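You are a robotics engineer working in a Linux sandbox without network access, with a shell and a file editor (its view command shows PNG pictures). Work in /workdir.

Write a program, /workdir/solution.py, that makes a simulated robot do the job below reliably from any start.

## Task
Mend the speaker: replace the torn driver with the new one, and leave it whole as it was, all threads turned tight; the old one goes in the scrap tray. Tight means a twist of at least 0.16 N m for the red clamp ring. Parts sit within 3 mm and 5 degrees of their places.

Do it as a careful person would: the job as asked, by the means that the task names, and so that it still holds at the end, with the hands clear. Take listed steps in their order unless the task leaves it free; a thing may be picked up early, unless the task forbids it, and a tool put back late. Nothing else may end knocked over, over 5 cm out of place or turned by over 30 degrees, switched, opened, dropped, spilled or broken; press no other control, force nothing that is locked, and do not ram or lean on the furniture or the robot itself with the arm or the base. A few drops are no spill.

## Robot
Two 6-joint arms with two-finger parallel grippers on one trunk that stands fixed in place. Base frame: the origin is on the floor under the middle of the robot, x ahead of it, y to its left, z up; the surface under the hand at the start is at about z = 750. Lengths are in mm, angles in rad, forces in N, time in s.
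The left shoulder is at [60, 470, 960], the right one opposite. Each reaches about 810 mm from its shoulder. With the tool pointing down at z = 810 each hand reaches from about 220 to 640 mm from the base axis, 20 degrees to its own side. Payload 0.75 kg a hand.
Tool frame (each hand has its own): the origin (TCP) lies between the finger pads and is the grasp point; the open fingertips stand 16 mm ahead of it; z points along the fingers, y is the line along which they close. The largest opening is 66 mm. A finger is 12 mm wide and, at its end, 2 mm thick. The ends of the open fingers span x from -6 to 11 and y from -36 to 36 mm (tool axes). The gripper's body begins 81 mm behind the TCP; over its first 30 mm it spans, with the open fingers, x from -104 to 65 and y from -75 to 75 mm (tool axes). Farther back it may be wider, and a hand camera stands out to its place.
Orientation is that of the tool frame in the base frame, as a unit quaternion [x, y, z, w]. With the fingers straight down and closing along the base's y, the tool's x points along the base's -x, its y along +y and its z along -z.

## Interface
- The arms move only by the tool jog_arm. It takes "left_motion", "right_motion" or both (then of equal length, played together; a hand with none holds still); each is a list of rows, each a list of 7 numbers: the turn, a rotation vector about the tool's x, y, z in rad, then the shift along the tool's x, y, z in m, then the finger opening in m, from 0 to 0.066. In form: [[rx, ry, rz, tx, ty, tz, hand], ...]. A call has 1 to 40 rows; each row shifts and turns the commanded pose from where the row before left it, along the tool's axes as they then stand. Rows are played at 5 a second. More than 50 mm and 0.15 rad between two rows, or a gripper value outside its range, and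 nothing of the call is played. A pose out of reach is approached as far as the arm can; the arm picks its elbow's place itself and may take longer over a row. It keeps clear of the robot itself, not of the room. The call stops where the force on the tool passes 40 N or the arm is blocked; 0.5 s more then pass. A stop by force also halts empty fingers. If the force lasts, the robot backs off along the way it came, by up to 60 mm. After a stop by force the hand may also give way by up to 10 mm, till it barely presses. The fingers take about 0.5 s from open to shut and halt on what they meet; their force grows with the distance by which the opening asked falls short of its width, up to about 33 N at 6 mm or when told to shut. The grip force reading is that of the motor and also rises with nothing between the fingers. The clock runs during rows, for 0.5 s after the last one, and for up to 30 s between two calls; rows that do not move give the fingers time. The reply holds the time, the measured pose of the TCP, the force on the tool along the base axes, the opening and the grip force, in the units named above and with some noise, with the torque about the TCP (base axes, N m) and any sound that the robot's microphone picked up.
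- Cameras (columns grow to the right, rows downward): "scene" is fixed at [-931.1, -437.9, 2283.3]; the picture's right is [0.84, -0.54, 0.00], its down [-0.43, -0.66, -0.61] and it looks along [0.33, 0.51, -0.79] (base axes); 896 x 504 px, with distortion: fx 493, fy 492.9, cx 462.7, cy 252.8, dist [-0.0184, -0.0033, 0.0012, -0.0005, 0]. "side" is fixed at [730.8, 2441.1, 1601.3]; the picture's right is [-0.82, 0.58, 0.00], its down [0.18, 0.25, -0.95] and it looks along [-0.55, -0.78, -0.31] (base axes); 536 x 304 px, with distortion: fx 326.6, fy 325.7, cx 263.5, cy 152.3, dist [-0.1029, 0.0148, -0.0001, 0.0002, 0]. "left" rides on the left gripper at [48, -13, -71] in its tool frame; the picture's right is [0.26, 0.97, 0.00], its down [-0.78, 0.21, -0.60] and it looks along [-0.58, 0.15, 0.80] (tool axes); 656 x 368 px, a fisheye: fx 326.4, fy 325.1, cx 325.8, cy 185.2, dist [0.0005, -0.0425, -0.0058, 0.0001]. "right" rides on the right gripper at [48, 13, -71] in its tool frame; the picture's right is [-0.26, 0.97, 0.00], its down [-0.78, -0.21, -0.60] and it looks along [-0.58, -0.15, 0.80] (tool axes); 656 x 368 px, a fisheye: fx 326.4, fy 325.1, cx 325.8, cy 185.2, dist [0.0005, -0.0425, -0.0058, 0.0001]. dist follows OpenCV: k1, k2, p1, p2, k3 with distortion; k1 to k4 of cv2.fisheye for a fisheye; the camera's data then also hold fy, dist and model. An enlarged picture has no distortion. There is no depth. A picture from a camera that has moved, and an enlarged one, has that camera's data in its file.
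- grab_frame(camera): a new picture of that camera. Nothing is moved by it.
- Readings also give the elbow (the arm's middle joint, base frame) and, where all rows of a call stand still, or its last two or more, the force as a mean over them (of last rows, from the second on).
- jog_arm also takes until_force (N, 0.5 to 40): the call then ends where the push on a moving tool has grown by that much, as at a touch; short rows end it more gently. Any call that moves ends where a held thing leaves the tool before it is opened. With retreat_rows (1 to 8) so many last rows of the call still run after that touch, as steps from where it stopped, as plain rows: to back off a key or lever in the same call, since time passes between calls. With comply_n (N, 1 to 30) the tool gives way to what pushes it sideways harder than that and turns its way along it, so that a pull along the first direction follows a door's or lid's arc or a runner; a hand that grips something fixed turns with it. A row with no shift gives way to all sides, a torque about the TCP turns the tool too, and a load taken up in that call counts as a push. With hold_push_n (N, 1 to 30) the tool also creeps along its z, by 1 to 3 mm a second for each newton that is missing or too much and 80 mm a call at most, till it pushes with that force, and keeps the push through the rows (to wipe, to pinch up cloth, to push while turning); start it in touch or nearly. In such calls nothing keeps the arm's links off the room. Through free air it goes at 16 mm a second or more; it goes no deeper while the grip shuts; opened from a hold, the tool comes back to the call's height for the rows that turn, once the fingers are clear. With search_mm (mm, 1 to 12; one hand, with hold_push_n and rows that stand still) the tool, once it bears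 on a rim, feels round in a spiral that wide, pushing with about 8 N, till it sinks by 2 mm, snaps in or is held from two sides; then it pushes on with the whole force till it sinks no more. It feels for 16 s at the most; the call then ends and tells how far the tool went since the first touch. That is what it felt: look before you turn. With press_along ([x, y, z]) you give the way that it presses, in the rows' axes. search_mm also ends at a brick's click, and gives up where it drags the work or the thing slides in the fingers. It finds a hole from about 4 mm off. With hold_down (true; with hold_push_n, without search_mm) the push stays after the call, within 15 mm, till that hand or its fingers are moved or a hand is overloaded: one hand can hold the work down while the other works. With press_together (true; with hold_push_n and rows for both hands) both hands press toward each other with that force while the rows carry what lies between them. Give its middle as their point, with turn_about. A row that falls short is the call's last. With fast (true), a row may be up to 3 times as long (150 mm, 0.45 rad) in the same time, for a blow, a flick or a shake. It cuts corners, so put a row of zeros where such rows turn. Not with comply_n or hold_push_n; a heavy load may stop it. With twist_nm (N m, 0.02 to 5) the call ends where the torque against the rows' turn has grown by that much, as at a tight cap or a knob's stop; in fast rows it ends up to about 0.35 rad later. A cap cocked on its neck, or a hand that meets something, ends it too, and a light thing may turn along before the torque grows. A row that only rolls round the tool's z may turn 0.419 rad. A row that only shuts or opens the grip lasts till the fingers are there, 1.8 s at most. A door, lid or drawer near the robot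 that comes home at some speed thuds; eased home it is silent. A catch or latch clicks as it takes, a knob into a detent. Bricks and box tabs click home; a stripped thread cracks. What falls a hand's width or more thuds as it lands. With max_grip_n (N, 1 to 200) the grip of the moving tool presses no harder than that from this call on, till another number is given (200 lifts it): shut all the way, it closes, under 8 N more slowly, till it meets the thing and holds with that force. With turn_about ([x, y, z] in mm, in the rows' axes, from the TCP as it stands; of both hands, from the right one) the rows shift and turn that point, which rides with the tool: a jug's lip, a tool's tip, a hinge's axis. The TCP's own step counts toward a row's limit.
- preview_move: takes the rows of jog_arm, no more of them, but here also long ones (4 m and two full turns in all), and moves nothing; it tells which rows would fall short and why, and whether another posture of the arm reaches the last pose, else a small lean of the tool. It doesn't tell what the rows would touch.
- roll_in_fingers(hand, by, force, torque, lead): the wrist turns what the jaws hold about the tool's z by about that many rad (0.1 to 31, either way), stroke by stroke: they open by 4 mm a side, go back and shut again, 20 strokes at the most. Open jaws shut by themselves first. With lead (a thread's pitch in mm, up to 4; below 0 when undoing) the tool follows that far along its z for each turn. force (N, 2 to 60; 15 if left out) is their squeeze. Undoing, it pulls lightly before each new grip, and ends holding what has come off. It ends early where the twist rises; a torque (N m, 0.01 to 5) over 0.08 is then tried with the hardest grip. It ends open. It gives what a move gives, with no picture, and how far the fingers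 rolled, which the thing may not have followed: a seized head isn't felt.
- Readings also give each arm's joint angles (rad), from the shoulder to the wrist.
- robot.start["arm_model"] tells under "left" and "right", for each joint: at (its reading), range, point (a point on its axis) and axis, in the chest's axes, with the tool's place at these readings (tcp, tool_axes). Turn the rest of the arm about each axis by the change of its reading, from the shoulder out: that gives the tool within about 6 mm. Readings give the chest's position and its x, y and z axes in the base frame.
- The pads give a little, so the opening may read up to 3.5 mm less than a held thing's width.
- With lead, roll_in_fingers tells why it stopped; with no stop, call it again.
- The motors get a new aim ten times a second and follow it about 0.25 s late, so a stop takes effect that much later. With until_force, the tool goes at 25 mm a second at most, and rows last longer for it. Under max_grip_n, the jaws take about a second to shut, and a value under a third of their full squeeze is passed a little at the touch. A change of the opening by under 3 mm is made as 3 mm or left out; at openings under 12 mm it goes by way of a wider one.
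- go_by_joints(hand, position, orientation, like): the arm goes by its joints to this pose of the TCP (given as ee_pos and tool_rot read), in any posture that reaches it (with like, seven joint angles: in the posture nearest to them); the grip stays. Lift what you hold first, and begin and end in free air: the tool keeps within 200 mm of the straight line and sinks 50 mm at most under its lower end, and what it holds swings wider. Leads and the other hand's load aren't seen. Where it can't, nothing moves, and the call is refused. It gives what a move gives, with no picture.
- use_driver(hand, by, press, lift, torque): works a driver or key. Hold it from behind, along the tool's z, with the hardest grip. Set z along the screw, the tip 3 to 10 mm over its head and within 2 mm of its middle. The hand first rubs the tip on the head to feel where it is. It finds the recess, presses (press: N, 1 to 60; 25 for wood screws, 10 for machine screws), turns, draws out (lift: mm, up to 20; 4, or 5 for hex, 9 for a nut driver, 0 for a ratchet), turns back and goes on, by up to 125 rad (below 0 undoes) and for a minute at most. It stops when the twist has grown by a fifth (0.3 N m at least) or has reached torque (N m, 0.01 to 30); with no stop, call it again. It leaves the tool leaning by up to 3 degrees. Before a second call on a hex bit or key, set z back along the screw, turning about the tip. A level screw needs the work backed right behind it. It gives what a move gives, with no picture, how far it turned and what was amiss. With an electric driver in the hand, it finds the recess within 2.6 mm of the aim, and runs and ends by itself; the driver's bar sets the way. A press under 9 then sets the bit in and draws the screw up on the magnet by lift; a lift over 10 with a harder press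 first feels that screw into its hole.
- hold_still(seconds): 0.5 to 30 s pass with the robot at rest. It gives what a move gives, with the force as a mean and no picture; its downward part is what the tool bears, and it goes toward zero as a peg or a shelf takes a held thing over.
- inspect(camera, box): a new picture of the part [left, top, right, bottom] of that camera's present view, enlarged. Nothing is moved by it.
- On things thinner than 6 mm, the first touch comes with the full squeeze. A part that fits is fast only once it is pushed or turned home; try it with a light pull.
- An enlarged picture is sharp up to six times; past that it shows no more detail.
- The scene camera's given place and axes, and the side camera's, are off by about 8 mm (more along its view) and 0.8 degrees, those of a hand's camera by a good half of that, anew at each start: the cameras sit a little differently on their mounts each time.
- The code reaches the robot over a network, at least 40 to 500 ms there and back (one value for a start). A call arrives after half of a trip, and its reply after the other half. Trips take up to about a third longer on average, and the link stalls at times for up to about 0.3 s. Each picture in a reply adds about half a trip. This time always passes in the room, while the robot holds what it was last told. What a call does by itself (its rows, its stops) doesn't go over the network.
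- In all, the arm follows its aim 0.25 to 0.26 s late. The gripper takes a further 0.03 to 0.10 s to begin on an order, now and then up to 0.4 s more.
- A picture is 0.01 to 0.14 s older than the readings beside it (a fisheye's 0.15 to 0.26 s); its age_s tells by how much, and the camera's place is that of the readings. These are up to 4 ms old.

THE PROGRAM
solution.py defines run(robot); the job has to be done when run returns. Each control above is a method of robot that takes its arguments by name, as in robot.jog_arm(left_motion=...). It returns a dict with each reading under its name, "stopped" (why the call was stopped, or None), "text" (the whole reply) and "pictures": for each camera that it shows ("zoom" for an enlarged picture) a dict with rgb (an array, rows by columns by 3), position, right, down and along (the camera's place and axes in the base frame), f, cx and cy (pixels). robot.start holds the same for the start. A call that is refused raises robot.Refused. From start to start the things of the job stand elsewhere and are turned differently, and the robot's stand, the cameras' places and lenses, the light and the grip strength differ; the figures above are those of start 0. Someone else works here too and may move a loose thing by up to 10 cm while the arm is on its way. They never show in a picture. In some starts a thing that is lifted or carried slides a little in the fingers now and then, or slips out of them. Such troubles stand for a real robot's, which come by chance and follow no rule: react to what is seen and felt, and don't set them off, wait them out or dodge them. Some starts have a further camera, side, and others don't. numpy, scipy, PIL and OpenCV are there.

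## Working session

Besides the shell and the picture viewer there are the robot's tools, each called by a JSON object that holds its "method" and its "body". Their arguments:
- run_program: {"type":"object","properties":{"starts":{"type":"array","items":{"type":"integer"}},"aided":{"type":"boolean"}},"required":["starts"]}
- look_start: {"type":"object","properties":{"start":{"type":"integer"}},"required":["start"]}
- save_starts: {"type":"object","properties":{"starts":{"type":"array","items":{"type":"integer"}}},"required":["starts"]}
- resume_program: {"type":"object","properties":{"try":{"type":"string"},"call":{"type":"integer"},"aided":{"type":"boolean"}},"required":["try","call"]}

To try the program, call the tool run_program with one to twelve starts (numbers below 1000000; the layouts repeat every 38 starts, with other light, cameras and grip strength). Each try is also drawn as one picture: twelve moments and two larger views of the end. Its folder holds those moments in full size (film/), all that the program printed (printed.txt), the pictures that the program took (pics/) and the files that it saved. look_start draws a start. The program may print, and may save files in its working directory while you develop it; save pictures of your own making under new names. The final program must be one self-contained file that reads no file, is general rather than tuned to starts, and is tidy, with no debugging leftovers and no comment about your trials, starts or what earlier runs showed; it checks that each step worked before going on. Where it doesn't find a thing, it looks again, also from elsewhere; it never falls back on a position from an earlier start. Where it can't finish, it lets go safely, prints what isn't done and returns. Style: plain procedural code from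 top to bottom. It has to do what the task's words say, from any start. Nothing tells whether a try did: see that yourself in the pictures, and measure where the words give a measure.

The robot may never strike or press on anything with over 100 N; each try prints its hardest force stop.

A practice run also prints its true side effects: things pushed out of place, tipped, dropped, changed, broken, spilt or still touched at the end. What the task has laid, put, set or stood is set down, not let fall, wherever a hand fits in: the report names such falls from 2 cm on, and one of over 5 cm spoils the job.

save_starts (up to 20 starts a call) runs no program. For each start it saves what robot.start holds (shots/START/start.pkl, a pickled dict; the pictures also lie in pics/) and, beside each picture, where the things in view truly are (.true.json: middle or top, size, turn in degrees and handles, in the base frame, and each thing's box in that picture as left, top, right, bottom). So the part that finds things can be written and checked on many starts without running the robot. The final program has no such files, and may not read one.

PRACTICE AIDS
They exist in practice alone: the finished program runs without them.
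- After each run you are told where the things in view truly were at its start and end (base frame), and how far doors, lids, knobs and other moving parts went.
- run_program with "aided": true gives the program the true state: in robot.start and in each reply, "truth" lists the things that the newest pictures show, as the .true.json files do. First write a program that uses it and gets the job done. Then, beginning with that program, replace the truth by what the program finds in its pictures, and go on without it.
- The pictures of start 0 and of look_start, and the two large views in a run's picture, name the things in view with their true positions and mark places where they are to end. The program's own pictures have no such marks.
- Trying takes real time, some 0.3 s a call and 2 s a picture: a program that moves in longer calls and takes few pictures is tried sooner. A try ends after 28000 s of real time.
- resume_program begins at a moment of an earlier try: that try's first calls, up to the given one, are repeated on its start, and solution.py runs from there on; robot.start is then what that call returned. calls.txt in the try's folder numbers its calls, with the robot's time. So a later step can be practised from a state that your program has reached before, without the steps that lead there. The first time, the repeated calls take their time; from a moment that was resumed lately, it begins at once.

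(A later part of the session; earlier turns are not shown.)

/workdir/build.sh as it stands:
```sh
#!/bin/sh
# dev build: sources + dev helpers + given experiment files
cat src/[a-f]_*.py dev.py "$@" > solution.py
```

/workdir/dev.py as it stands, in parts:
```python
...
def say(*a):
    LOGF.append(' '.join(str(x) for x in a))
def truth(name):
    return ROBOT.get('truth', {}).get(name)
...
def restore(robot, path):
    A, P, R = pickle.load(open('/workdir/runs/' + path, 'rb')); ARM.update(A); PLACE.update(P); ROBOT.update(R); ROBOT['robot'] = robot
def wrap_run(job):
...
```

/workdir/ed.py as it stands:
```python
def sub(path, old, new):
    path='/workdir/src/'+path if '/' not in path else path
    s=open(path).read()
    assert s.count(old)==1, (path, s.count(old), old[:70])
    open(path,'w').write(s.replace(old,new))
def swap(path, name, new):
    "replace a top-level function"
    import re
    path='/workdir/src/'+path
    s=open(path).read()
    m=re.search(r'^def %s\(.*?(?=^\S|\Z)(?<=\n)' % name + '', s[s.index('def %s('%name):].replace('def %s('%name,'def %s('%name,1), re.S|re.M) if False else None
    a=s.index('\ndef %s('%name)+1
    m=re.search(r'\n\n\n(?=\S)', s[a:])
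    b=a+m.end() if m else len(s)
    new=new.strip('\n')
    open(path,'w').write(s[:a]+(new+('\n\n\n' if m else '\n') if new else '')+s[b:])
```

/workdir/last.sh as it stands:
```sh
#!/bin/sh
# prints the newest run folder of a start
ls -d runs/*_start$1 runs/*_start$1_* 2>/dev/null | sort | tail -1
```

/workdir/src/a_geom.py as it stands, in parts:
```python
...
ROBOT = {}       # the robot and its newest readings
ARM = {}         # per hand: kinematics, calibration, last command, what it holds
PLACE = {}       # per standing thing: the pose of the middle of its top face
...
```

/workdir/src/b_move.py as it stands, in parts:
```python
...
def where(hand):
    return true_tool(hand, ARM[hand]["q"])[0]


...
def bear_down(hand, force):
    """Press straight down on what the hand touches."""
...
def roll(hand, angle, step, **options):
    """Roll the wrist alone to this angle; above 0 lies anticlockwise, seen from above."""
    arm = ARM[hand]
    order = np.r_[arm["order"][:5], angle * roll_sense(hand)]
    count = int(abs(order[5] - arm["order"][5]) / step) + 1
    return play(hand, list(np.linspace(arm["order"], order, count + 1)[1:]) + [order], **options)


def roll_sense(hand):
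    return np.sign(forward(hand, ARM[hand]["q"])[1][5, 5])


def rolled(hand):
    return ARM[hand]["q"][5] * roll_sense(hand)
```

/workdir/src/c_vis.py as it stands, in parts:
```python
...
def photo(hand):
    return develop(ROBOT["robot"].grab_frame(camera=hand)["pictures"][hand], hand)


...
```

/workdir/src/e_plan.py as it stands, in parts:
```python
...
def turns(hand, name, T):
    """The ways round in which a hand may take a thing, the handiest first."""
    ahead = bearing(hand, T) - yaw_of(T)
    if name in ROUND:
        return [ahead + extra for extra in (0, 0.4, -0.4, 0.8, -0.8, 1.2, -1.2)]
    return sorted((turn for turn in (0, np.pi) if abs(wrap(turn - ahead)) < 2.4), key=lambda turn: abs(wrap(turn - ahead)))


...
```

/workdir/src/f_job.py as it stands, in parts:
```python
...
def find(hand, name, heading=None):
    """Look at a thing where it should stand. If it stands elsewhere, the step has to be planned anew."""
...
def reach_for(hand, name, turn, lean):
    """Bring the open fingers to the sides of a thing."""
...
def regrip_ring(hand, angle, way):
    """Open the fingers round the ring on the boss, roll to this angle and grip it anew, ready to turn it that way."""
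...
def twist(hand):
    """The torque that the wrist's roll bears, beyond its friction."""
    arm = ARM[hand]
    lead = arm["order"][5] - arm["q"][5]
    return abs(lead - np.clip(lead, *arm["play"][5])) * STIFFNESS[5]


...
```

```bash
cd /workdir && awk '/> tighten/{f=1} f' $(./last.sh 22)/log.txt | cut -c1-165 | grep -vE "moved (l|r)|grip " | head -100
```

```text
#310 t598 >>> tighten right
#310 t598 >>>> regrip_ring right 2.70 -1
#313       roll 2.80 q 2.817 tw 0.08 r [352.6 -66.5 815.6]  lead [  1 -13   3   0   1  17] F [5.4, 6.8, -1.7] T [-0.07, -0.01, 0.01] w 55.2 0.0
#314       roll 2.70 q 2.730 tw 0.22 r [352.6 -66.5 815.7]  lead [  1 -13   3   0   1  30] F [2.4, 3.6, -2.9] T [0.2, -0.22, 0.05] w 55.2 0.2
      detect ring pic 9 0.85 0.98 [352.6 -65.8 809.2 y144] moved [ 0.53  1.56 -0.08]
      see ring 0.847457627118644 true [348.0, -65.0, 800.0] top [790.0, 809.0] yaw -74.0 tilt 0 | err [ 4.59 -0.77] 37.9
#315       settled r [352.6 -66.5 815.7] err [ 0.02 -0.78  1.43] [-0.25 -0.45  0.  ] lead [  1 -13   3   0   1  30] F [2.4, 3.6, -2.9] T [0.2, -0.22, 0.05] w 55.2 0.
#317       bear 12 r [352.5 -66.7 815.5]  lead [-1 34 19 -8  4 21] F [5.7, 9.9, 17.2] T [-0.13, 0.12, -0.05] w 43.8 31.1
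#318       roll 2.66 q 2.690 tw 0.05 r [352.5 -66.8 815.5]  lead [-1 35 17 -5  7 34] F [7.2, 11.5, 17.3] T [-0.12, 0.13, 0.09] w 43.8 30.7
   TRUE  [348.0, -67.0, 800.0] -76.0 [348.0, -89.0, 777.0] -89.0 rel 13.0 wrist 154.1
#320       roll 2.62 q 2.646 tw 0.00 r [352.5 -67.  815.5]  lead [-2 36 16 -4  8 26] F [3.0, 5.9, 16.7] T [0.07, 0.15, 0.08] w 43.8 30.4
   TRUE  [348.0, -67.0, 799.0] -79.0 [348.0, -89.0, 777.0] -89.0 rel 10.0 wrist 151.6
#322       roll 2.58 q 2.602 tw 0.00 r [352.5 -67.1 815.4]  lead [-2 36 16 -3  8 24] F [4.0, 6.7, 17.2] T [-0.02, 0.16, 0.06] w 43.8 31.2
   TRUE  [348.0, -67.0, 799.0] -81.0 [348.0, -89.0, 777.0] -90.0 rel 9.0 wrist 149.1
#324       roll 2.54 q 2.562 tw 0.00 r [352.4 -67.2 815.4]  lead [-2 36 15 -3  7 26] F [3.5, 6.7, 15.9] T [0.02, 0.19, 0.04] w 43.8 30.6
   TRUE  [348.0, -67.0, 799.0] -84.0 [348.0, -89.0, 777.0] -90.0 rel 6.0 wrist 146.8
#326       roll 2.49 q 2.515 tw 0.00 r [352.5 -67.3 815.4]  lead [-3 36 15  1  7 21] F [1.5, 4.3, 15.9] T [0.2, 0.1, 0.06] w 43.8 30.8
   TRUE  [348.0, -67.0, 799.0] -86.0 [348.0, -89.0, 777.0] -90.0 rel 4.0 wrist 144.1
#328       roll 2.45 q 2.478 tw 0.00 r [352.4 -67.4 815.4]  lead [-3 36 15  1  7 26] F [4.0, 5.5, 15.9] T [0.02, 0.16, 0.06] w 43.8 30.9
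   TRUE  [348.0, -67.0, 799.0] -88.0 [348.0, -89.0, 777.0] -90.0 rel 2.0 wrist 142.0
#330       roll 2.41 q 2.443 tw 0.03 r [352.5 -67.4 815.3]  lead [-3 36 15  1  7 33] F [3.9, 8.1, 18.1] T [-0.29, 0.01, 0.18] w 43.8 31.3
   TRUE  [348.0, -67.0, 799.0] -90.0 [348.0, -89.0, 777.0] -90.0 rel 0.0 wrist 140.0
#332       roll 2.37 q 2.398 tw 0.00 r [352.4 -67.6 815.6]  lead [-3 36 15  1  5 26] F [-5.5, -3.8, 13.6] T [0.58, -0.37, 0.06] w 43.8 31.2
   TRUE  [348.0, -67.0, 799.0] -93.0 [348.0, -89.0, 777.0] -90.0 rel -3.0 wrist 137.4
#333 <<< tighten = False
#333 t616 >>> regrip_ring right 2.70 -1
#336       roll 2.80 q 2.819 tw 0.00 r [350.3 -68.7 815.2]  lead [-3 -9 -5  0  7 19] F [-2.5, -3.4, -2.4] T [0.18, -0.23, 0.01] w 54.8 0.0
#337       roll 2.70 q 2.730 tw 0.00 r [350.2 -69.  815.4]  lead [-2 -8 -5  0  5 30] F [-1.8, -4.4, -3.5] T [0.29, -0.14, -0.02] w 54.8 0.0
      detect ring pic 18 0.83 0.97 [351.4 -67.4 809.1 y144] moved [-0.02  2.05 -0.18]
      see ring 0.8275862068965517 true [347.0, -67.0, 799.0] top [790.0, 809.0] yaw -93.0 tilt 0 | err [ 4.39 -0.43] 56.9
#344       settled r [350.8 -69.6 813.2] err [-0.57 -2.21 -0.89] [ 0.54 -0.57  0.15] lead [ 3 -9  1 -2 -3 34] F [3.6, 3.0, -0.7] T [-0.06, 0.14, -0.01] w 54.8 0.0
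#346       bear 6 r [350.7 -69.4 813. ]  lead [ 0 26 12 -6  5 25] F [1.1, 4.1, 10.8] T [0.2, -0.1, -0.01] w 44.8 31.3
   #347 jog_arm stopped in row 2 (right hand): the torque grew by the amount asked; the commanded pose is now the measured one ['stopped in row 2 (right hand): the t
#347       roll -2.70 q 2.714 tw 0.24 r [350.4 -69.4 812.8]  lead [0 0 0 0 0 0] F [4.4, 6.7, 2.8] T [-0.4, 0.07, -0.29] w 44.8 31.4
#347 t632 >>> tighten right
#347 t632 >>>> regrip_ring right 2.70 -1
#350       roll 2.80 q 2.822 tw 0.00 r [349.6 -70.5 812.2]  lead [ 1 -8  2 -4  3 22] F [5.7, 7.6, -1.1] T [0.06, 0.0, -0.07] w 54.8 0.0
#351       roll 2.70 q 2.728 tw 0.00 r [349.5 -70.9 811.7]  lead [ 1 -8  0 -4  4 28] F [2.0, 1.2, -2.1] T [0.16, -0.07, -0.02] w 54.8 0.1
      detect ring pic 19 0.83 0.96 [351.9 -69.1 809.1 y144] moved [-1.41  1.02  0.02]
      see ring 0.8347826086956521 true [347.0, -68.0, 799.0] top [790.0, 809.0] yaw -93.0 tilt 0 | err [ 4.93 -1.09] 56.9
#353       settled r [352.  -70.  811.8] err [ 0.04 -0.92 -2.24] [ 0.71 -1.22  0.1 ] lead [ 0 -9  5 -4 -6 25] F [1.2, 1.0, -0.2] T [-0.21, 0.24, -0.01] w 54.8 0.0
#355       bear 12 r [352.4 -69.8 811.6]  lead [ 0 44 14 -7 12 26] F [8.6, 12.1, 17.6] T [-0.15, 0.08, -0.01] w 44.8 30.8
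#356       roll 2.66 q 2.721 tw 0.32 r [352.3 -69.8 811.5]  lead [-1 43 14 -5 12 59] F [0.4, 1.9, 15.5] T [0.42, -0.24, 0.35] w 44.8 30.7
   TRUE  [348.0, -69.0, 799.0] -93.0 [348.0, -91.0, 777.0] -90.0 rel -3.0 wrist 155.9
#357 <<< tighten = True
#360 t647 >> check_seated right ring (2,2,1.50)
      detect housing pic 21 0.91 1.00 [352.2 -92.9 788.0 y-89] moved [16.59 -4.72 -0.43]
      see housing 0.906832298136646 true [348.0, -92.0, 777.0] top [757.0, 797.0] yaw -90.0 tilt 0 | err [ 4.22 -0.92] 0.6
      detect ring pic 22 0.94 1.00 [352.1 -71.0 809.6 y139] moved [  7.53 -13.05   0.96]
      see ring 0.9416666666666667 true [348.0, -70.0, 799.0] top [790.0, 809.0] yaw -93.0 tilt 0 | err [ 4.15 -0.98] 52.2
CHECKPOINT 365
#365 t659 > refit_grille
#365 t659 >> next_leg grille [352.2 -92.9 814.0 y-89] (0.00)
#365 << next_leg = ((right,0.00,3.14,[352.2 -92.9 814.0 y-89]),True)
#365 t659 >> find right housing 1.58
      detect housing pic 23 0.90 1.00 [352.7 -93.2 788.5 y-89] moved [0.26 0.51 0.53]
      see housing 0.9012345679012346 true [348.0, -92.0, 777.0] top [757.0, 797.0] yaw -90.0 tilt 0 | err [ 4.74 -1.18] 0.5
      detect housing pic 24 0.99 0.69 [352.3 -92.8 787.5 y-90] moved [-0.41 -0.4  -1.02]
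      see housing 0.9903846153846154 true [348.0, -92.0, 777.0] top [757.0, 797.0] yaw -90.0 tilt 0 | err [ 4.33 -0.77] 0.4
#370 t668 >> reach_for right grille 3.14 0.00
#370 t668 >>> find right grille 1.61
      detect grille pic 25 1.00 1.00 [458.4 -75.4 781.4 y-87] moved [ 1.26  2.51 -0.11]
      see grille 1.0 true [454.0, -75.0, 770.0] top [757.0, 783.0] yaw -87.0 tilt 0 | err [ 4.43 -0.39] -0.2
      detect grille pic 26 1.00 0.71 [457.3 -75.3 781.8 y-87] moved [-0.14 -1.13  0.34]
      see grille 1.0 true [454.0, -75.0, 770.0] top [757.0, 783.0] yaw -87.0 tilt 0 | err [ 3.29 -0.31] -0.3
#383       settled r [457.6 -71.7 809.7] err [0.49 0.61 2.93] [-0.65  0.26  0.05] lead [ -3 -11  19  -4  -9  25] F [-3.2, -2.6, -1.7] T [0.22, -0.16, -0.08] w 65.8 0
#390       settled r [458.  -69.2 787.1] err [0.83 3.13 2.36] [-1.51  0.89  0.02] lead [ -6  -6  29  -5 -14  15] F [-13.1, -11.3, 1.5] T [0.21, -0.1, -0.04] w 65.8 0
      see_held True [5.36 0.3  5.04] tilt 0.5 [457.9 -74.8 782.0 y-88] {'name': 'grey speaker grille', 'centre': [455.0, -74.0, 770.0], 'size': [120.0, 60.0, 26.0], 
#392 t698 >> fit_in right 8 2
#392 t698 >>> carry right [352.3 -92.8 813.5 y-90]
      see_held True [4.72 0.32 5.38] tilt 0.5 [351.4 -95.3 840.4 y-89] {'name': 'grey speaker grille', 'centre': [347.0, -95.0, 828.0], 'size': [120.0, 60.0, 26.0], 
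#395 t704 >>> thread_through right [352.7 -87.9 826.7 y-89] 12
#399       through r [353.3 -87.3 818.6] err [ 0.62  0.62 -8.08] [ 0.3  -0.46 -0.15] lead [ 3 12  7 -5 -7 23] F [-2.2, -2.0, 3.8] T [-0.17, 0.3, 0.0] w 59.2 31.1
#400       bear 10 r [353.4 -87.4 818.2]  lead [-1 29 15 -9  0 25] F [1.4, 4.0, 14.8] T [0.25, 0.08, -0.01] w 59.2 30.9
   #401 jog_arm None ['heard: snap']
#401       bear 17 r [352.8 -87.3 816.8]  lead [ -3  47  17 -12   8  22] F [7.6, 12.4, 21.6] T [-0.28, 0.47, -0.03] w 59.1 30.6
#402       bear 24 r [353.1 -87.6 816.4]  lead [ -2  62  34 -16  -3  21] F [6.1, 12.8, 33.5] T [-0.24, 0.29, -0.04] w 58.9 30.3
#402 t716 >> let_go right
#405 t720 >> find right speaker
      detect speaker pic 29 1.00 1.00 [354.2 -93.4 812.3 y-89] moved [1.02 1.25 1.21]
      see speaker 1.0 true [350.0, -92.0, 800.0] top [787.0, 813.0] yaw -89.0 tilt 0 | err [ 4.21 -1.38] 0.3
CHECKPOINT 408
#408 t725 > return_speaker
#408 t725 >> bring speaker [416.9 29.1 813.0 y-80]
#408 t725 >>> next_leg speaker [416.9 29.1 813.0 y-80] (0.00,0.30,0.60)
#408 <<< next_leg = ((right,0.30,3.14,[416.9 29.1 813.0 y-80]),True)
#408 t725 >>> reach_for right speaker 3.14 0.30
#408 t725 >>>> find right speaker 1.59
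      detect speaker pic 30 1.00 1.00 [354.3 -93.1 811.9 y-89] moved [-0.31  0.06 -0.44]
      see speaker 1.0 true [350.0, -92.0, 800.0] top [787.0, 813.0] yaw -89.0 tilt 0 | err [ 4.27 -1.07] 0.1
      detect speaker pic 31 0.73 0.68 [351.6 -98.1 815.9 y-89] moved [ 4.92 -2.8   3.98]
      see speaker 0.7317073170731707 true [350.0, -92.0, 800.0] top [787.0, 813.0] yaw -89.0 tilt 0 | err [ 1.56 -6.05] -0.3
#414       settled r [351.  -99.2 841.3] err [-0.6   0.74  0.23] [ 0.04 -0.05  0.44] lead [  2   8  14  -6 -17  33] F [2.0, 2.2, 3.8] T [-0.18, 0.2, 0.13] w 66.0 0.0
#417       settled r [350.8 -99.9 797.9] err [-0.77 -0.02  0.83] [-0.2   0.34  0.12] lead [  4  -7   7  -8 -21  34] F [-2.7, -2.2, 0.1] T [-0.19, 0.25, 0.13] w 66.0 
      see_held True [-10.87   0.39 -11.96] tilt 0.5 [351.3 -92.7 812.8 y-89] {'name': 'grey speaker grille', 'centre': [348.0, -92.0, 800.0], 'size': [120.0, 60.0, 2
#419 t742 >>> set_down right [416.9 29.1 813.0 y-80]
#419 t742 >>>> carry right [416.9 29.1 813.0 y-80]
      see_held True [-10.58  -1.88  -2.12] tilt 0.5 [415.7 33.2 808.9 y-80] {'name': 'grey speaker grille', 'centre': [411.0, 31.0, 806.0], 'size': [120.0, 60.0, 26.
#424 t754 >>>> let_go right
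#427 t759 >>> find right speaker
```

```bash
cd /workdir && grep CHECKPOINT runs/022_start22/log.txt | tr '\n' ' '; awk '/> screw_on/{f=1} /> tighten/{f=0} f' runs/024_start22/log.txt | cut -c1-165 | grep -E "roll -2|roll [01]|stopped|see ring"; cat > y6.py <<'E'
def job(robot):
    restore(robot, '022_start22/cp96.pkl')
    h = 'right'
    def pic(h):
        r = ROBOT['reply']; z = where(h)[2, 3]
        photo(h); a, b = truth('red clamp ring'), truth('black speaker housing')
        say('   TRUE', a['centre'], 'hy', b['yaw'], 'rel', a['yaw'] - b['yaw'], 'wrist %.1f' % np.degrees(rolled(h)), 'tw %.2f' % twist(h), 'Tz', r[h + '_torque'][2], 'z %.1f' % z, 'w', r[h + '_finger_gap'])
    def steps(n, d, stop=9):
        for _ in range(n):
            roll(h, ARM[h]['order'][5] * roll_sense(h) + d, 0.025); pic(h)
            if twist(h) > stop: break
    find(h, 'housing'); reach_for(h, 'ring', turns(h, 'ring', PLACE['ring'])[0], 0)
    regrip_ring(h, 0, 1); bear_down(h, 12); say('TRUE undo'); steps(4, 0.015); steps(12, 0.05)
    regrip_ring(h, 1, -1); bear_down(h, 12); say('TRUE tighten'); steps(24, -0.04, 0.33)
    regrip_ring(h, 0, 1); bear_down(h, 12); say('TRUE undo'); steps(4, 0.015); steps(6, 0.05)
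run = wrap_run(job)
E
```

```text
CHECKPOINT 31 CHECKPOINT 95 CHECKPOINT 154 CHECKPOINT 180 CHECKPOINT 233 CHECKPOINT 317 CHECKPOINT 509 #266       roll -2.70 q -2.695 tw 0.01 r [353.  -54.1 811.9]  lead [-5 13 15 -3  3  5] F [-4.4, -4.9, 3.4] T [0.42, -0.15, 0.02] w 43.6 30.4
      see ring 0.7964601769911505 true [349.0, -58.0, 803.0] top [794.0, 813.0] yaw 141.0 tilt 0 | err [ 5.23 -0.19] 2.9
#276       roll -2.70 q -2.691 tw 0.06 r [352.8 -58.7 816.4]  lead [-5 14 15 -4  2  9] F [-4.2, -3.6, 3.9] T [0.4, -0.14, 0.04] w 43.9 29.4
      see ring 0.7666666666666667 true [350.0, -60.0, 802.0] top [793.0, 811.0] yaw -172.0 tilt 0 | err [ 4.74 -0.05] -44.1
#286       roll -2.70 q -2.686 tw 0.10 r [352.5 -62.  812.8]  lead [-1 13 14 -5  1 14] F [2.4, 3.4, 8.6] T [-0.13, 0.22, 0.14] w 43.6 29.8
      see ring 0.7350427350427351 true [349.0, -63.0, 801.0] top [792.0, 810.0] yaw -118.0 tilt 0 | err [ 4.1  -0.03] 81.9
#294       roll 1.89 q 1.906 tw 0.02 r [354.  -63.8 813.3]  lead [ 0 16 19 -2 -5 11] F [0.5, 0.6, 9.6] T [0.1, 0.1, 0.04] w 44.5 30.5
#296       roll -2.70 q -2.693 tw 0.00 r [352.8 -62.4 810.6]  lead [-3 10 19 -5  0  7] F [0.4, 1.8, 5.9] T [0.01, 0.24, 0.09] w 44.0 29.0
      see ring 0.8333333333333334 true [349.0, -64.0, 800.0] top [790.0, 809.0] yaw -63.0 tilt 0 | err [ 4.93 -0.82] 26.9
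   #310 jog_arm stopped in row 5 (right hand): the torque grew by the amount asked; the commanded pose is now the measured one ['stopped in row 5 (right hand): the t
#310       roll -2.70 q 2.492 tw 0.02 r [352.7 -65.3 815.7]  lead [0 0 0 0 0 0] F [-1.2, 0.7, 2.7] T [-0.14, 0.11, -0.26] w 45.2 30.4
```

```bash
cd /workdir && sed -i 's/cp96/cp95/' y6.py && ./build.sh y2.py y6.py
```

```text
(no output)
```

{"method": "resume_program", "body": {"try": "022_start22", "call": 95, "aided": true}}

```text
start 22: the program ran to its end; ended at 330 s after 127 calls; force stops 0; side effects: sp ring is still touched; picture: runs/025_start22/film.png
truly, at the start (base frame, mm): black speaker housing middle [413.0, 30.0, 777.0], turned -80.0 degrees; new driver middle [328.0, 63.0, 769.0], turned -101.0 degrees; grey speaker grille middle [413.0, 30.0, 800.0], turned -80.0 degrees; scrap top [418.0, -215.0, 761.0], turned -90.0 degrees; scrap tray middle [418.0, -215.0, 768.0], turned -90.0 degrees; teal kit board middle [448.0, -5.0, 758.0], turned -90.0 degrees
truly, at the end (base frame, mm): black speaker housing middle [345.0, -79.0, 777.0], turned -88.0 degrees; new driver middle [328.0, 63.0, 769.0], turned -101.0 degrees; red clamp ring middle [344.0, -57.0, 800.0], turned -69.0 degrees; grey speaker grille middle [454.0, -75.0, 770.0], turned -87.0 degrees; torn driver middle [344.0, -57.0, 794.0], turned -88.0 degrees; scrap top [418.0, -215.0, 761.0], turned -90.0 degrees; teal kit board middle [448.0, -5.0, 758.0], turned -90.0 degrees; scrap tray middle [418.0, -215.0, 768.0], turned -90.0 degrees; leaflet middle [736.0, 2.0, 883.0], turned -87.0 degrees; yellow cloth middle [704.0, 422.0, 772.0], its own corners [[594.0, 391.0, 751.0],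 [717.0, 386.0, 751.0], [748.0, 503.0, 751.0], [675.0, 368.0, 772.0]], 18% lying open
```

```bash
cd /workdir && grep TRUE $(./last.sh 22)/log.txt | cut -c1-165
```

```text
TRUE undo
   TRUE [343.0, -57.0, 799.0] hy -89.0 rel 1.0 wrist -0.7 tw 0.16 Tz -0.2 z 815.0 w 44.5
   TRUE [343.0, -58.0, 799.0] hy -88.0 rel 0.0 wrist -0.3 tw 0.25 Tz -0.4 z 815.0 w 44.5
   TRUE [343.0, -57.0, 799.0] hy -88.0 rel 1.0 wrist 1.0 tw 0.17 Tz -0.29 z 815.1 w 44.5
   TRUE [343.0, -58.0, 799.0] hy -88.0 rel 2.0 wrist 1.5 tw 0.24 Tz -0.36 z 815.1 w 44.5
   TRUE [343.0, -58.0, 799.0] hy -88.0 rel 4.0 wrist 4.2 tw 0.27 Tz -0.38 z 815.2 w 44.5
   TRUE [343.0, -58.0, 799.0] hy -88.0 rel 7.0 wrist 7.2 tw 0.24 Tz -0.24 z 815.1 w 44.5
   TRUE [343.0, -58.0, 799.0] hy -88.0 rel 11.0 wrist 10.7 tw 0.12 Tz -0.23 z 815.0 w 44.5
   TRUE [343.0, -58.0, 800.0] hy -88.0 rel 14.0 wrist 13.4 tw 0.15 Tz -0.22 z 814.9 w 44.5
   TRUE [343.0, -58.0, 800.0] hy -88.0 rel 16.0 wrist 16.3 tw 0.15 Tz -0.16 z 814.8 w 44.5
   TRUE [343.0, -58.0, 800.0] hy -88.0 rel 20.0 wrist 19.3 tw 0.12 Tz -0.16 z 814.7 w 44.4
   TRUE [343.0, -58.0, 800.0] hy -88.0 rel 23.0 wrist 22.5 tw 0.05 Tz -0.1 z 814.6 w 44.4
   TRUE [343.0, -58.0, 800.0] hy -87.0 rel 25.0 wrist 25.6 tw 0.01 Tz -0.08 z 814.4 w 44.4
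   TRUE [343.0, -58.0, 800.0] hy -87.0 rel 30.0 wrist 28.1 tw 0.08 Tz -0.02 z 813.1 w 43.9
   TRUE [343.0, -58.0, 800.0] hy -87.0 rel 32.0 wrist 30.9 tw 0.09 Tz -0.06 z 812.9 w 43.8
   TRUE [343.0, -58.0, 800.0] hy -87.0 rel 35.0 wrist 33.9 tw 0.06 Tz -0.06 z 813.0 w 43.9
   TRUE [343.0, -58.0, 800.0] hy -87.0 rel 38.0 wrist 36.8 tw 0.06 Tz -0.02 z 813.0 w 43.8
TRUE tighten
   TRUE [343.0, -58.0, 800.0] hy -87.0 rel 36.0 wrist 55.3 tw 0.01 Tz 0.03 z 813.0 w 43.8
   TRUE [343.0, -58.0, 800.0] hy -87.0 rel 33.0 wrist 52.9 tw 0.00 Tz 0.1 z 813.0 w 43.8
   TRUE [343.0, -58.0, 800.0] hy -87.0 rel 31.0 wrist 50.5 tw 0.00 Tz 0.05 z 812.9 w 43.7
   TRUE [343.0, -58.0, 800.0] hy -87.0 rel 29.0 wrist 48.3 tw 0.00 Tz 0.07 z 812.9 w 43.7
   TRUE [343.0, -58.0, 800.0] hy -87.0 rel 27.0 wrist 46.4 tw 0.06 Tz 0.2 z 812.8 w 43.7
   TRUE [344.0, -58.0, 800.0] hy -87.0 rel 25.0 wrist 44.1 tw 0.06 Tz 0.12 z 812.8 w 43.7
   TRUE [344.0, -58.0, 800.0] hy -88.0 rel 23.0 wrist 41.8 tw 0.06 Tz 0.25 z 812.7 w 43.7
   TRUE [344.0, -58.0, 800.0] hy -88.0 rel 21.0 wrist 39.5 tw 0.05 Tz 0.16 z 812.7 w 43.7
   TRUE [344.0, -58.0, 800.0] hy -88.0 rel 19.0 wrist 37.1 tw 0.04 Tz 0.19 z 812.7 w 43.7
   TRUE [344.0, -58.0, 800.0] hy -88.0 rel 17.0 wrist 35.6 tw 0.18 Tz 0.33 z 812.6 w 43.7
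   TRUE [344.0, -58.0, 800.0] hy -88.0 rel 14.0 wrist 33.0 tw 0.13 Tz 0.28 z 812.6 w 43.7
   TRUE [344.0, -58.0, 800.0] hy -88.0 rel 12.0 wrist 30.7 tw 0.13 Tz 0.26 z 812.6 w 43.7
   TRUE [344.0, -58.0, 799.0] hy -88.0 rel 10.0 wrist 28.6 tw 0.16 Tz 0.39 z 812.5 w 43.7
   TRUE [344.0, -58.0, 799.0] hy -88.0 rel 8.0 wrist 26.5 tw 0.20 Tz 0.36 z 812.4 w 43.7
   TRUE [344.0, -58.0, 799.0] hy -88.0 rel 5.0 wrist 24.0 tw 0.16 Tz 0.32 z 812.4 w 43.7
   TRUE [344.0, -58.0, 799.0] hy -88.0 rel 3.0 wrist 21.9 tw 0.19 Tz 0.47 z 812.4 w 43.8
   TRUE [344.0, -58.0, 799.0] hy -89.0 rel 2.0 wrist 19.4 tw 0.16 Tz 0.33 z 812.4 w 43.8
   TRUE [344.0, -58.0, 799.0] hy -89.0 rel 0.0 wrist 17.8 tw 0.29 Tz 0.47 z 812.3 w 43.8
   TRUE [344.0, -58.0, 799.0] hy -89.0 rel 0.0 wrist 16.2 tw 0.42 Tz 0.63 z 812.1 w 43.9
TRUE undo
   TRUE [344.0, -57.0, 799.0] hy -89.0 rel 1.0 wrist 0.6 tw 0.17 Tz -0.22 z 812.9 w 44.3
   TRUE [344.0, -57.0, 799.0] hy -88.0 rel 0.0 wrist 0.9 tw 0.27 Tz -0.4 z 813.0 w 44.3
   TRUE [344.0, -57.0, 799.0] hy -88.0 rel 1.0 wrist 1.7 tw 0.28 Tz -0.35 z 812.9 w 44.3
   TRUE [344.0, -57.0, 799.0] hy -88.0 rel 2.0 wrist 3.0 tw 0.20 Tz -0.25 z 812.8 w 44.3
   TRUE [344.0, -57.0, 799.0] hy -88.0 rel 4.0 wrist 5.5 tw 0.27 Tz -0.37 z 812.6 w 44.3
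   TRUE [344.0, -57.0, 799.0] hy -88.0 rel 7.0 wrist 8.5 tw 0.24 Tz -0.28 z 812.6 w 44.3
   TRUE [344.0, -57.0, 800.0] hy -88.0 rel 10.0 wrist 11.6 tw 0.20 Tz -0.24 z 812.6 w 44.3
   TRUE [344.0, -57.0, 800.0] hy -88.0 rel 13.0 wrist 14.5 tw 0.19 Tz -0.21 z 812.6 w 44.3
   TRUE [344.0, -57.0, 800.0] hy -88.0 rel 16.0 wrist 17.6 tw 0.15 Tz -0.19 z 812.5 w 44.3
   TRUE [344.0, -57.0, 800.0] hy -88.0 rel 19.0 wrist 20.4 tw 0.16 Tz -0.17 z 812.4 w 44.3
```

```bash
cd /workdir && ls runs/024_start22 | head -20; tail -3 runs/024_start22/calls.txt | cut -c1-150; cat > y6.py <<'E'
def job(robot):
    restore(robot, '024_start22/cp365.pkl')
    h = 'right'
    def pic(h):
        r = ROBOT['reply']; z = where(h)[2, 3]
        photo(h); a, b = truth('red clamp ring'), truth('black speaker housing')
        say('   TRUE', a['centre'], 'hy', b['yaw'], 'rel', a['yaw'] - b['yaw'], 'wrist %.1f' % np.degrees(rolled(h)), 'tw %.2f' % twist(h), 'Tz', r[h + '_torque'][2], 'z %.1f' % z, 'w', r[h + '_finger_gap'])
    def steps(n, d, stop=9):
        for _ in range(n):
            roll(h, ARM[h]['order'][5] * roll_sense(h) + d, 0.025); pic(h)
            if twist(h) > stop: break
    find(h, 'housing'); reach_for(h, 'ring', turns(h, 'ring', PLACE['ring'])[0], 0)
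    regrip_ring(h, 0, 1); bear_down(h, 12); say('TRUE undo'); steps(3, 0.015); steps(11, 0.05)
    regrip_ring(h, 2.7, -1); bear_down(h, 12); say('TRUE tighten'); steps(24, -0.04, 0.33)
run = wrap_run(job)
E
./build.sh y2.py y6.py
```

```text
calls.txt
cp365.pkl
cp408.pkl
film
film.png
keep.pkl
log.txt
pics
printed.txt
rec.pkl
solution.py
state.pkl
431 765.3 s jog_arm
432 766.1 s jog_arm
433 772.1 s jog_arm
```

{"method": "resume_program", "body": {"try": "024_start22", "call": 365, "aided": true}}

```text
start 22: the program ran to its end; ended at 720 s after 66 calls; force stops 0; side effects: sp ring is still touched; picture: runs/026_start22/film.png
truly, at the start (base frame, mm): black speaker housing middle [413.0, 30.0, 777.0], turned -80.0 degrees; new driver middle [328.0, 63.0, 769.0], turned -101.0 degrees; grey speaker grille middle [413.0, 30.0, 800.0], turned -80.0 degrees; scrap top [418.0, -215.0, 761.0], turned -90.0 degrees; scrap tray middle [418.0, -215.0, 768.0], turned -90.0 degrees; teal kit board middle [448.0, -5.0, 758.0], turned -90.0 degrees
truly, at the end (base frame, mm): black speaker housing middle [348.0, -95.0, 777.0], turned -89.0 degrees; new driver middle [348.0, -73.0, 794.0], turned -118.0 degrees; red clamp ring middle [348.0, -73.0, 799.0], turned -81.0 degrees; grey speaker grille middle [454.0, -75.0, 770.0], turned -87.0 degrees; torn driver middle [419.0, -212.0, 773.0], turned -104.0 degrees; scrap top [418.0, -215.0, 761.0], turned -90.0 degrees; teal kit board middle [448.0, -5.0, 758.0], turned -90.0 degrees; scrap tray middle [418.0, -215.0, 768.0], turned -90.0 degrees; leaflet middle [736.0, 2.0, 883.0], turned -87.0 degrees; yellow cloth middle [704.0, 422.0, 772.0], its own corners [[594.0, 391.0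, 751.0], [717.0, 386.0, 751.0], [748.0, 503.0, 751.0], [675.0, 368.0, 772.0]], 18% lying open
```

```bash
cd /workdir && grep TRUE $(./last.sh 22)/log.txt | cut -c1-165
```

```text
TRUE undo
   TRUE [348.0, -70.0, 799.0] hy -90.0 rel -3.0 wrist 1.1 tw 0.09 Tz -0.21 z 813.6 w 45.0
   TRUE [348.0, -70.0, 799.0] hy -90.0 rel -3.0 wrist 1.6 tw 0.16 Tz -0.25 z 813.2 w 45.0
   TRUE [348.0, -70.0, 799.0] hy -89.0 rel -4.0 wrist 2.0 tw 0.25 Tz -0.27 z 812.9 w 45.0
   TRUE [348.0, -70.0, 799.0] hy -89.0 rel -4.0 wrist 5.5 tw 0.12 Tz -0.17 z 811.7 w 44.9
   TRUE [348.0, -70.0, 799.0] hy -89.0 rel -4.0 wrist 9.6 tw 0.00 Tz -0.04 z 810.1 w 44.5
   TRUE [348.0, -70.0, 799.0] hy -89.0 rel -4.0 wrist 12.2 tw 0.00 Tz 0.0 z 809.1 w 44.1
   TRUE [348.0, -70.0, 799.0] hy -89.0 rel -4.0 wrist 14.6 tw 0.03 Tz -0.07 z 808.4 w 43.8
   TRUE [348.0, -70.0, 799.0] hy -89.0 rel -3.0 wrist 16.9 tw 0.14 Tz -0.27 z 808.0 w 43.7
   TRUE [348.0, -70.0, 799.0] hy -89.0 rel -3.0 wrist 19.6 tw 0.17 Tz -0.34 z 807.2 w 43.6
   TRUE [348.0, -70.0, 799.0] hy -89.0 rel -1.0 wrist 23.4 tw 0.00 Tz -0.09 z 806.8 w 43.6
   TRUE [348.0, -71.0, 799.0] hy -89.0 rel 2.0 wrist 26.0 tw 0.04 Tz -0.13 z 806.8 w 43.6
   TRUE [348.0, -71.0, 799.0] hy -89.0 rel 5.0 wrist 29.0 tw 0.01 Tz 0.03 z 806.8 w 43.6
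   TRUE [348.0, -71.0, 799.0] hy -89.0 rel 8.0 wrist 32.2 tw 0.00 Tz 0.05 z 806.5 w 43.6
   TRUE [347.0, -71.0, 799.0] hy -89.0 rel 10.0 wrist 33.8 tw 0.19 Tz -0.29 z 806.5 w 43.6
TRUE tighten
   TRUE [348.0, -72.0, 799.0] hy -89.0 rel 10.0 wrist 155.0 tw 0.14 Tz 0.18 z 814.2 w 43.9
   TRUE [348.0, -72.0, 799.0] hy -89.0 rel 10.0 wrist 153.1 tw 0.22 Tz 0.37 z 813.5 w 43.8
   TRUE [348.0, -73.0, 799.0] hy -89.0 rel 8.0 wrist 150.9 tw 0.24 Tz 0.33 z 813.2 w 43.8
   TRUE [348.0, -73.0, 799.0] hy -89.0 rel 8.0 wrist 149.2 tw 0.35 Tz 0.52 z 812.8 w 43.8
```

```bash
cd /workdir && cat > y6.py <<'E'
def job(robot):
    restore(robot, '024_start22/cp365.pkl')
    h = 'right'
    def pic(h):
        r = ROBOT['reply']; z = where(h)[2, 3]
        photo(h); a, b = truth('red clamp ring'), truth('black speaker housing')
        say('   TRUE', a['centre'], 'hy', b['yaw'], 'rel', a['yaw'] - b['yaw'], 'wrist %.1f' % np.degrees(rolled(h)), 'tw %.2f' % twist(h), 'Tz', r[h + '_torque'][2], 'z %.1f' % z, 'w', r[h + '_finger_gap'], 'drv', truth('new driver')['yaw'], r.get('heard', ''))
    def steps(n, d, stop=9):
        for _ in range(n):
            roll(h, ARM[h]['order'][5] * roll_sense(h) + d, 0.025); pic(h)
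            if twist(h) > stop: break
    find(h, 'housing'); reach_for(h, 'ring', turns(h, 'ring', PLACE['ring'])[0], 0)
    regrip_ring(h, 1, -1); bear_down(h, 12); say('TRUE tighten'); steps(20, -0.03, 0.9)
    regrip_ring(h, 0, 1); bear_down(h, 12); say('TRUE undo'); steps(3, 0.015); steps(22, 0.04)
run = wrap_run(job)
E
./build.sh y2.py y6.py
```

```text
(no output)
```

{"method": "resume_program", "body": {"try": "024_start22", "call": 365, "aided": true}}

```text
start 22: the program ran to its end; ended at 749 s after 114 calls; force stops 0; side effects: sp ring is still touched; picture: runs/027_start22/film.png
truly, at the start (base frame, mm): black speaker housing middle [413.0, 30.0, 777.0], turned -80.0 degrees; new driver middle [328.0, 63.0, 769.0], turned -101.0 degrees; grey speaker grille middle [413.0, 30.0, 800.0], turned -80.0 degrees; scrap top [418.0, -215.0, 761.0], turned -90.0 degrees; scrap tray middle [418.0, -215.0, 768.0], turned -90.0 degrees; teal kit board middle [448.0, -5.0, 758.0], turned -90.0 degrees
truly, at the end (base frame, mm): black speaker housing middle [346.0, -91.0, 777.0], turned -92.0 degrees; new driver middle [347.0, -69.0, 794.0], turned -121.0 degrees; red clamp ring middle [347.0, -69.0, 800.0], turned -58.0 degrees; grey speaker grille middle [454.0, -75.0, 770.0], turned -87.0 degrees; scrap top [418.0, -215.0, 761.0], turned -90.0 degrees; teal kit board middle [448.0, -5.0, 758.0], turned -90.0 degrees; scrap tray middle [418.0, -215.0, 768.0], turned -90.0 degrees; leaflet middle [736.0, 2.0, 883.0], turned -87.0 degrees; yellow cloth middle [704.0, 422.0, 772.0], its own corners [[594.0, 391.0, 751.0], [717.0, 386.0, 751.0], [748.0, 503.0, 751.0], [675.0, 368.0, 772.0]], 18% lying open
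```

```bash
cd /workdir && grep TRUE $(./last.sh 22)/log.txt | cut -c1-165 | sed 's/TRUE \[[^]]*\]//'
```

```text
TRUE tighten
    hy -89.0 rel -4.0 wrist 57.3 tw 0.00 Tz -0.03 z 813.6 w 44.5 drv -118.0 
    hy -89.0 rel -4.0 wrist 55.9 tw 0.00 Tz 0.11 z 812.8 w 44.1 drv -118.0 
    hy -89.0 rel -4.0 wrist 54.5 tw 0.01 Tz 0.15 z 812.1 w 43.9 drv -118.0 
    hy -90.0 rel -3.0 wrist 53.3 tw 0.11 Tz 0.26 z 811.4 w 43.7 drv -118.0 
    hy -90.0 rel -3.0 wrist 51.7 tw 0.13 Tz 0.29 z 811.1 w 43.6 drv -118.0 
    hy -90.0 rel -3.0 wrist 50.3 tw 0.20 Tz 0.36 z 810.5 w 43.6 drv -118.0 
    hy -90.0 rel -3.0 wrist 48.7 tw 0.22 Tz 0.43 z 810.1 w 43.5 drv -118.0 
    hy -90.0 rel -4.0 wrist 47.4 tw 0.30 Tz 0.46 z 809.5 w 43.5 drv -119.0 
    hy -90.0 rel -4.0 wrist 45.6 tw 0.29 Tz 0.44 z 809.1 w 43.6 drv -119.0 
    hy -90.0 rel -4.0 wrist 44.4 tw 0.39 Tz 0.54 z 809.1 w 43.7 drv -119.0 
    hy -91.0 rel -3.0 wrist 42.8 tw 0.41 Tz 0.62 z 808.9 w 43.7 drv -119.0 
    hy -91.0 rel -4.0 wrist 40.5 tw 0.30 Tz 0.47 z 808.6 w 43.9 drv -119.0 
    hy -91.0 rel -4.0 wrist 38.9 tw 0.32 Tz 0.48 z 808.2 w 44.0 drv -120.0 
    hy -91.0 rel -4.0 wrist 36.6 tw 0.21 Tz 0.43 z 807.9 w 43.9 drv -120.0 
    hy -91.0 rel -4.0 wrist 34.5 tw 0.13 Tz 0.35 z 807.5 w 43.7 drv -120.0 
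    hy -92.0 rel -3.0 wrist 32.9 tw 0.15 Tz 0.32 z 807.2 w 43.3 drv -120.0 
    hy -92.0 rel -3.0 wrist 30.5 tw 0.02 Tz 0.19 z 806.4 w 42.8 drv -120.0 
    hy -92.0 rel -3.0 wrist 29.8 tw 0.22 Tz 0.37 z 806.3 w 42.6 drv -120.0 
    hy -92.0 rel -4.0 wrist 28.7 tw 0.34 Tz 0.58 z 806.2 w 42.4 drv -121.0 
    hy -92.0 rel -4.0 wrist 26.5 tw 0.25 Tz 0.45 z 806.0 w 42.2 drv -121.0 
TRUE undo
    hy -93.0 rel -4.0 wrist 0.2 tw 0.17 Tz -0.13 z 813.7 w 45.1 drv -122.0 
    hy -93.0 rel -4.0 wrist 0.8 tw 0.21 Tz -0.15 z 813.5 w 45.1 drv -122.0 
    hy -93.0 rel -4.0 wrist 2.2 tw 0.11 Tz -0.04 z 812.3 w 44.9 drv -122.0 
    hy -93.0 rel -4.0 wrist 4.8 tw 0.04 Tz 0.0 z 811.1 w 44.7 drv -122.0 
    hy -93.0 rel -4.0 wrist 7.0 tw 0.07 Tz 0.01 z 810.2 w 44.2 drv -122.0 
    hy -93.0 rel -4.0 wrist 9.4 tw 0.04 Tz -0.08 z 809.1 w 43.8 drv -122.0 
    hy -93.0 rel -4.0 wrist 10.9 tw 0.20 Tz -0.18 z 808.8 w 43.8 drv -122.0 
    hy -93.0 rel -3.0 wrist 12.8 tw 0.28 Tz -0.29 z 808.2 w 43.7 drv -122.0 
    hy -93.0 rel -2.0 wrist 15.3 tw 0.23 Tz -0.29 z 808.0 w 43.7 drv -121.0 
    hy -93.0 rel 1.0 wrist 18.0 tw 0.15 Tz -0.06 z 807.9 w 43.6 drv -121.0 
    hy -93.0 rel 4.0 wrist 20.7 tw 0.08 Tz -0.07 z 807.9 w 43.6 drv -121.0 
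    hy -93.0 rel 6.0 wrist 23.0 tw 0.08 Tz -0.09 z 807.9 w 43.6 drv -121.0 
    hy -93.0 rel 8.0 wrist 25.4 tw 0.06 Tz -0.08 z 807.9 w 43.6 drv -121.0 
    hy -93.0 rel 10.0 wrist 27.4 tw 0.11 Tz -0.2 z 807.9 w 43.6 drv -121.0 
    hy -92.0 rel 10.0 wrist 28.8 tw 0.28 Tz -0.31 z 807.8 w 43.6 drv -121.0 
    hy -92.0 rel 12.0 wrist 31.1 tw 0.28 Tz -0.36 z 807.6 w 43.6 drv -121.0 
    hy -92.0 rel 15.0 wrist 33.9 tw 0.18 Tz -0.22 z 807.5 w 43.6 drv -121.0 
    hy -92.0 rel 18.0 wrist 36.7 tw 0.08 Tz -0.07 z 807.6 w 43.6 drv -121.0 
    hy -92.0 rel 20.0 wrist 39.0 tw 0.08 Tz -0.08 z 807.5 w 43.6 drv -121.0 
    hy -92.0 rel 23.0 wrist 41.8 tw 0.00 Tz 0.02 z 807.5 w 43.6 drv -121.0 
    hy -92.0 rel 25.0 wrist 43.8 tw 0.04 Tz -0.08 z 807.5 w 43.6 drv -121.0 
    hy -92.0 rel 27.0 wrist 46.1 tw 0.03 Tz -0.06 z 807.5 w 43.6 drv -121.0 
    hy -92.0 rel 29.0 wrist 48.1 tw 0.09 Tz -0.13 z 807.5 w 43.6 drv -121.0 
    hy -92.0 rel 32.0 wrist 50.5 tw 0.08 Tz -0.16 z 807.5 w 43.6 drv -121.0 
    hy -92.0 rel 34.0 wrist 52.6 tw 0.11 Tz -0.12 z 807.5 w 43.6 drv -121.0 
```

```bash
cd /workdir && python3 view.py runs/024_start22 2 1 31-34
```

```text
(no output)
```

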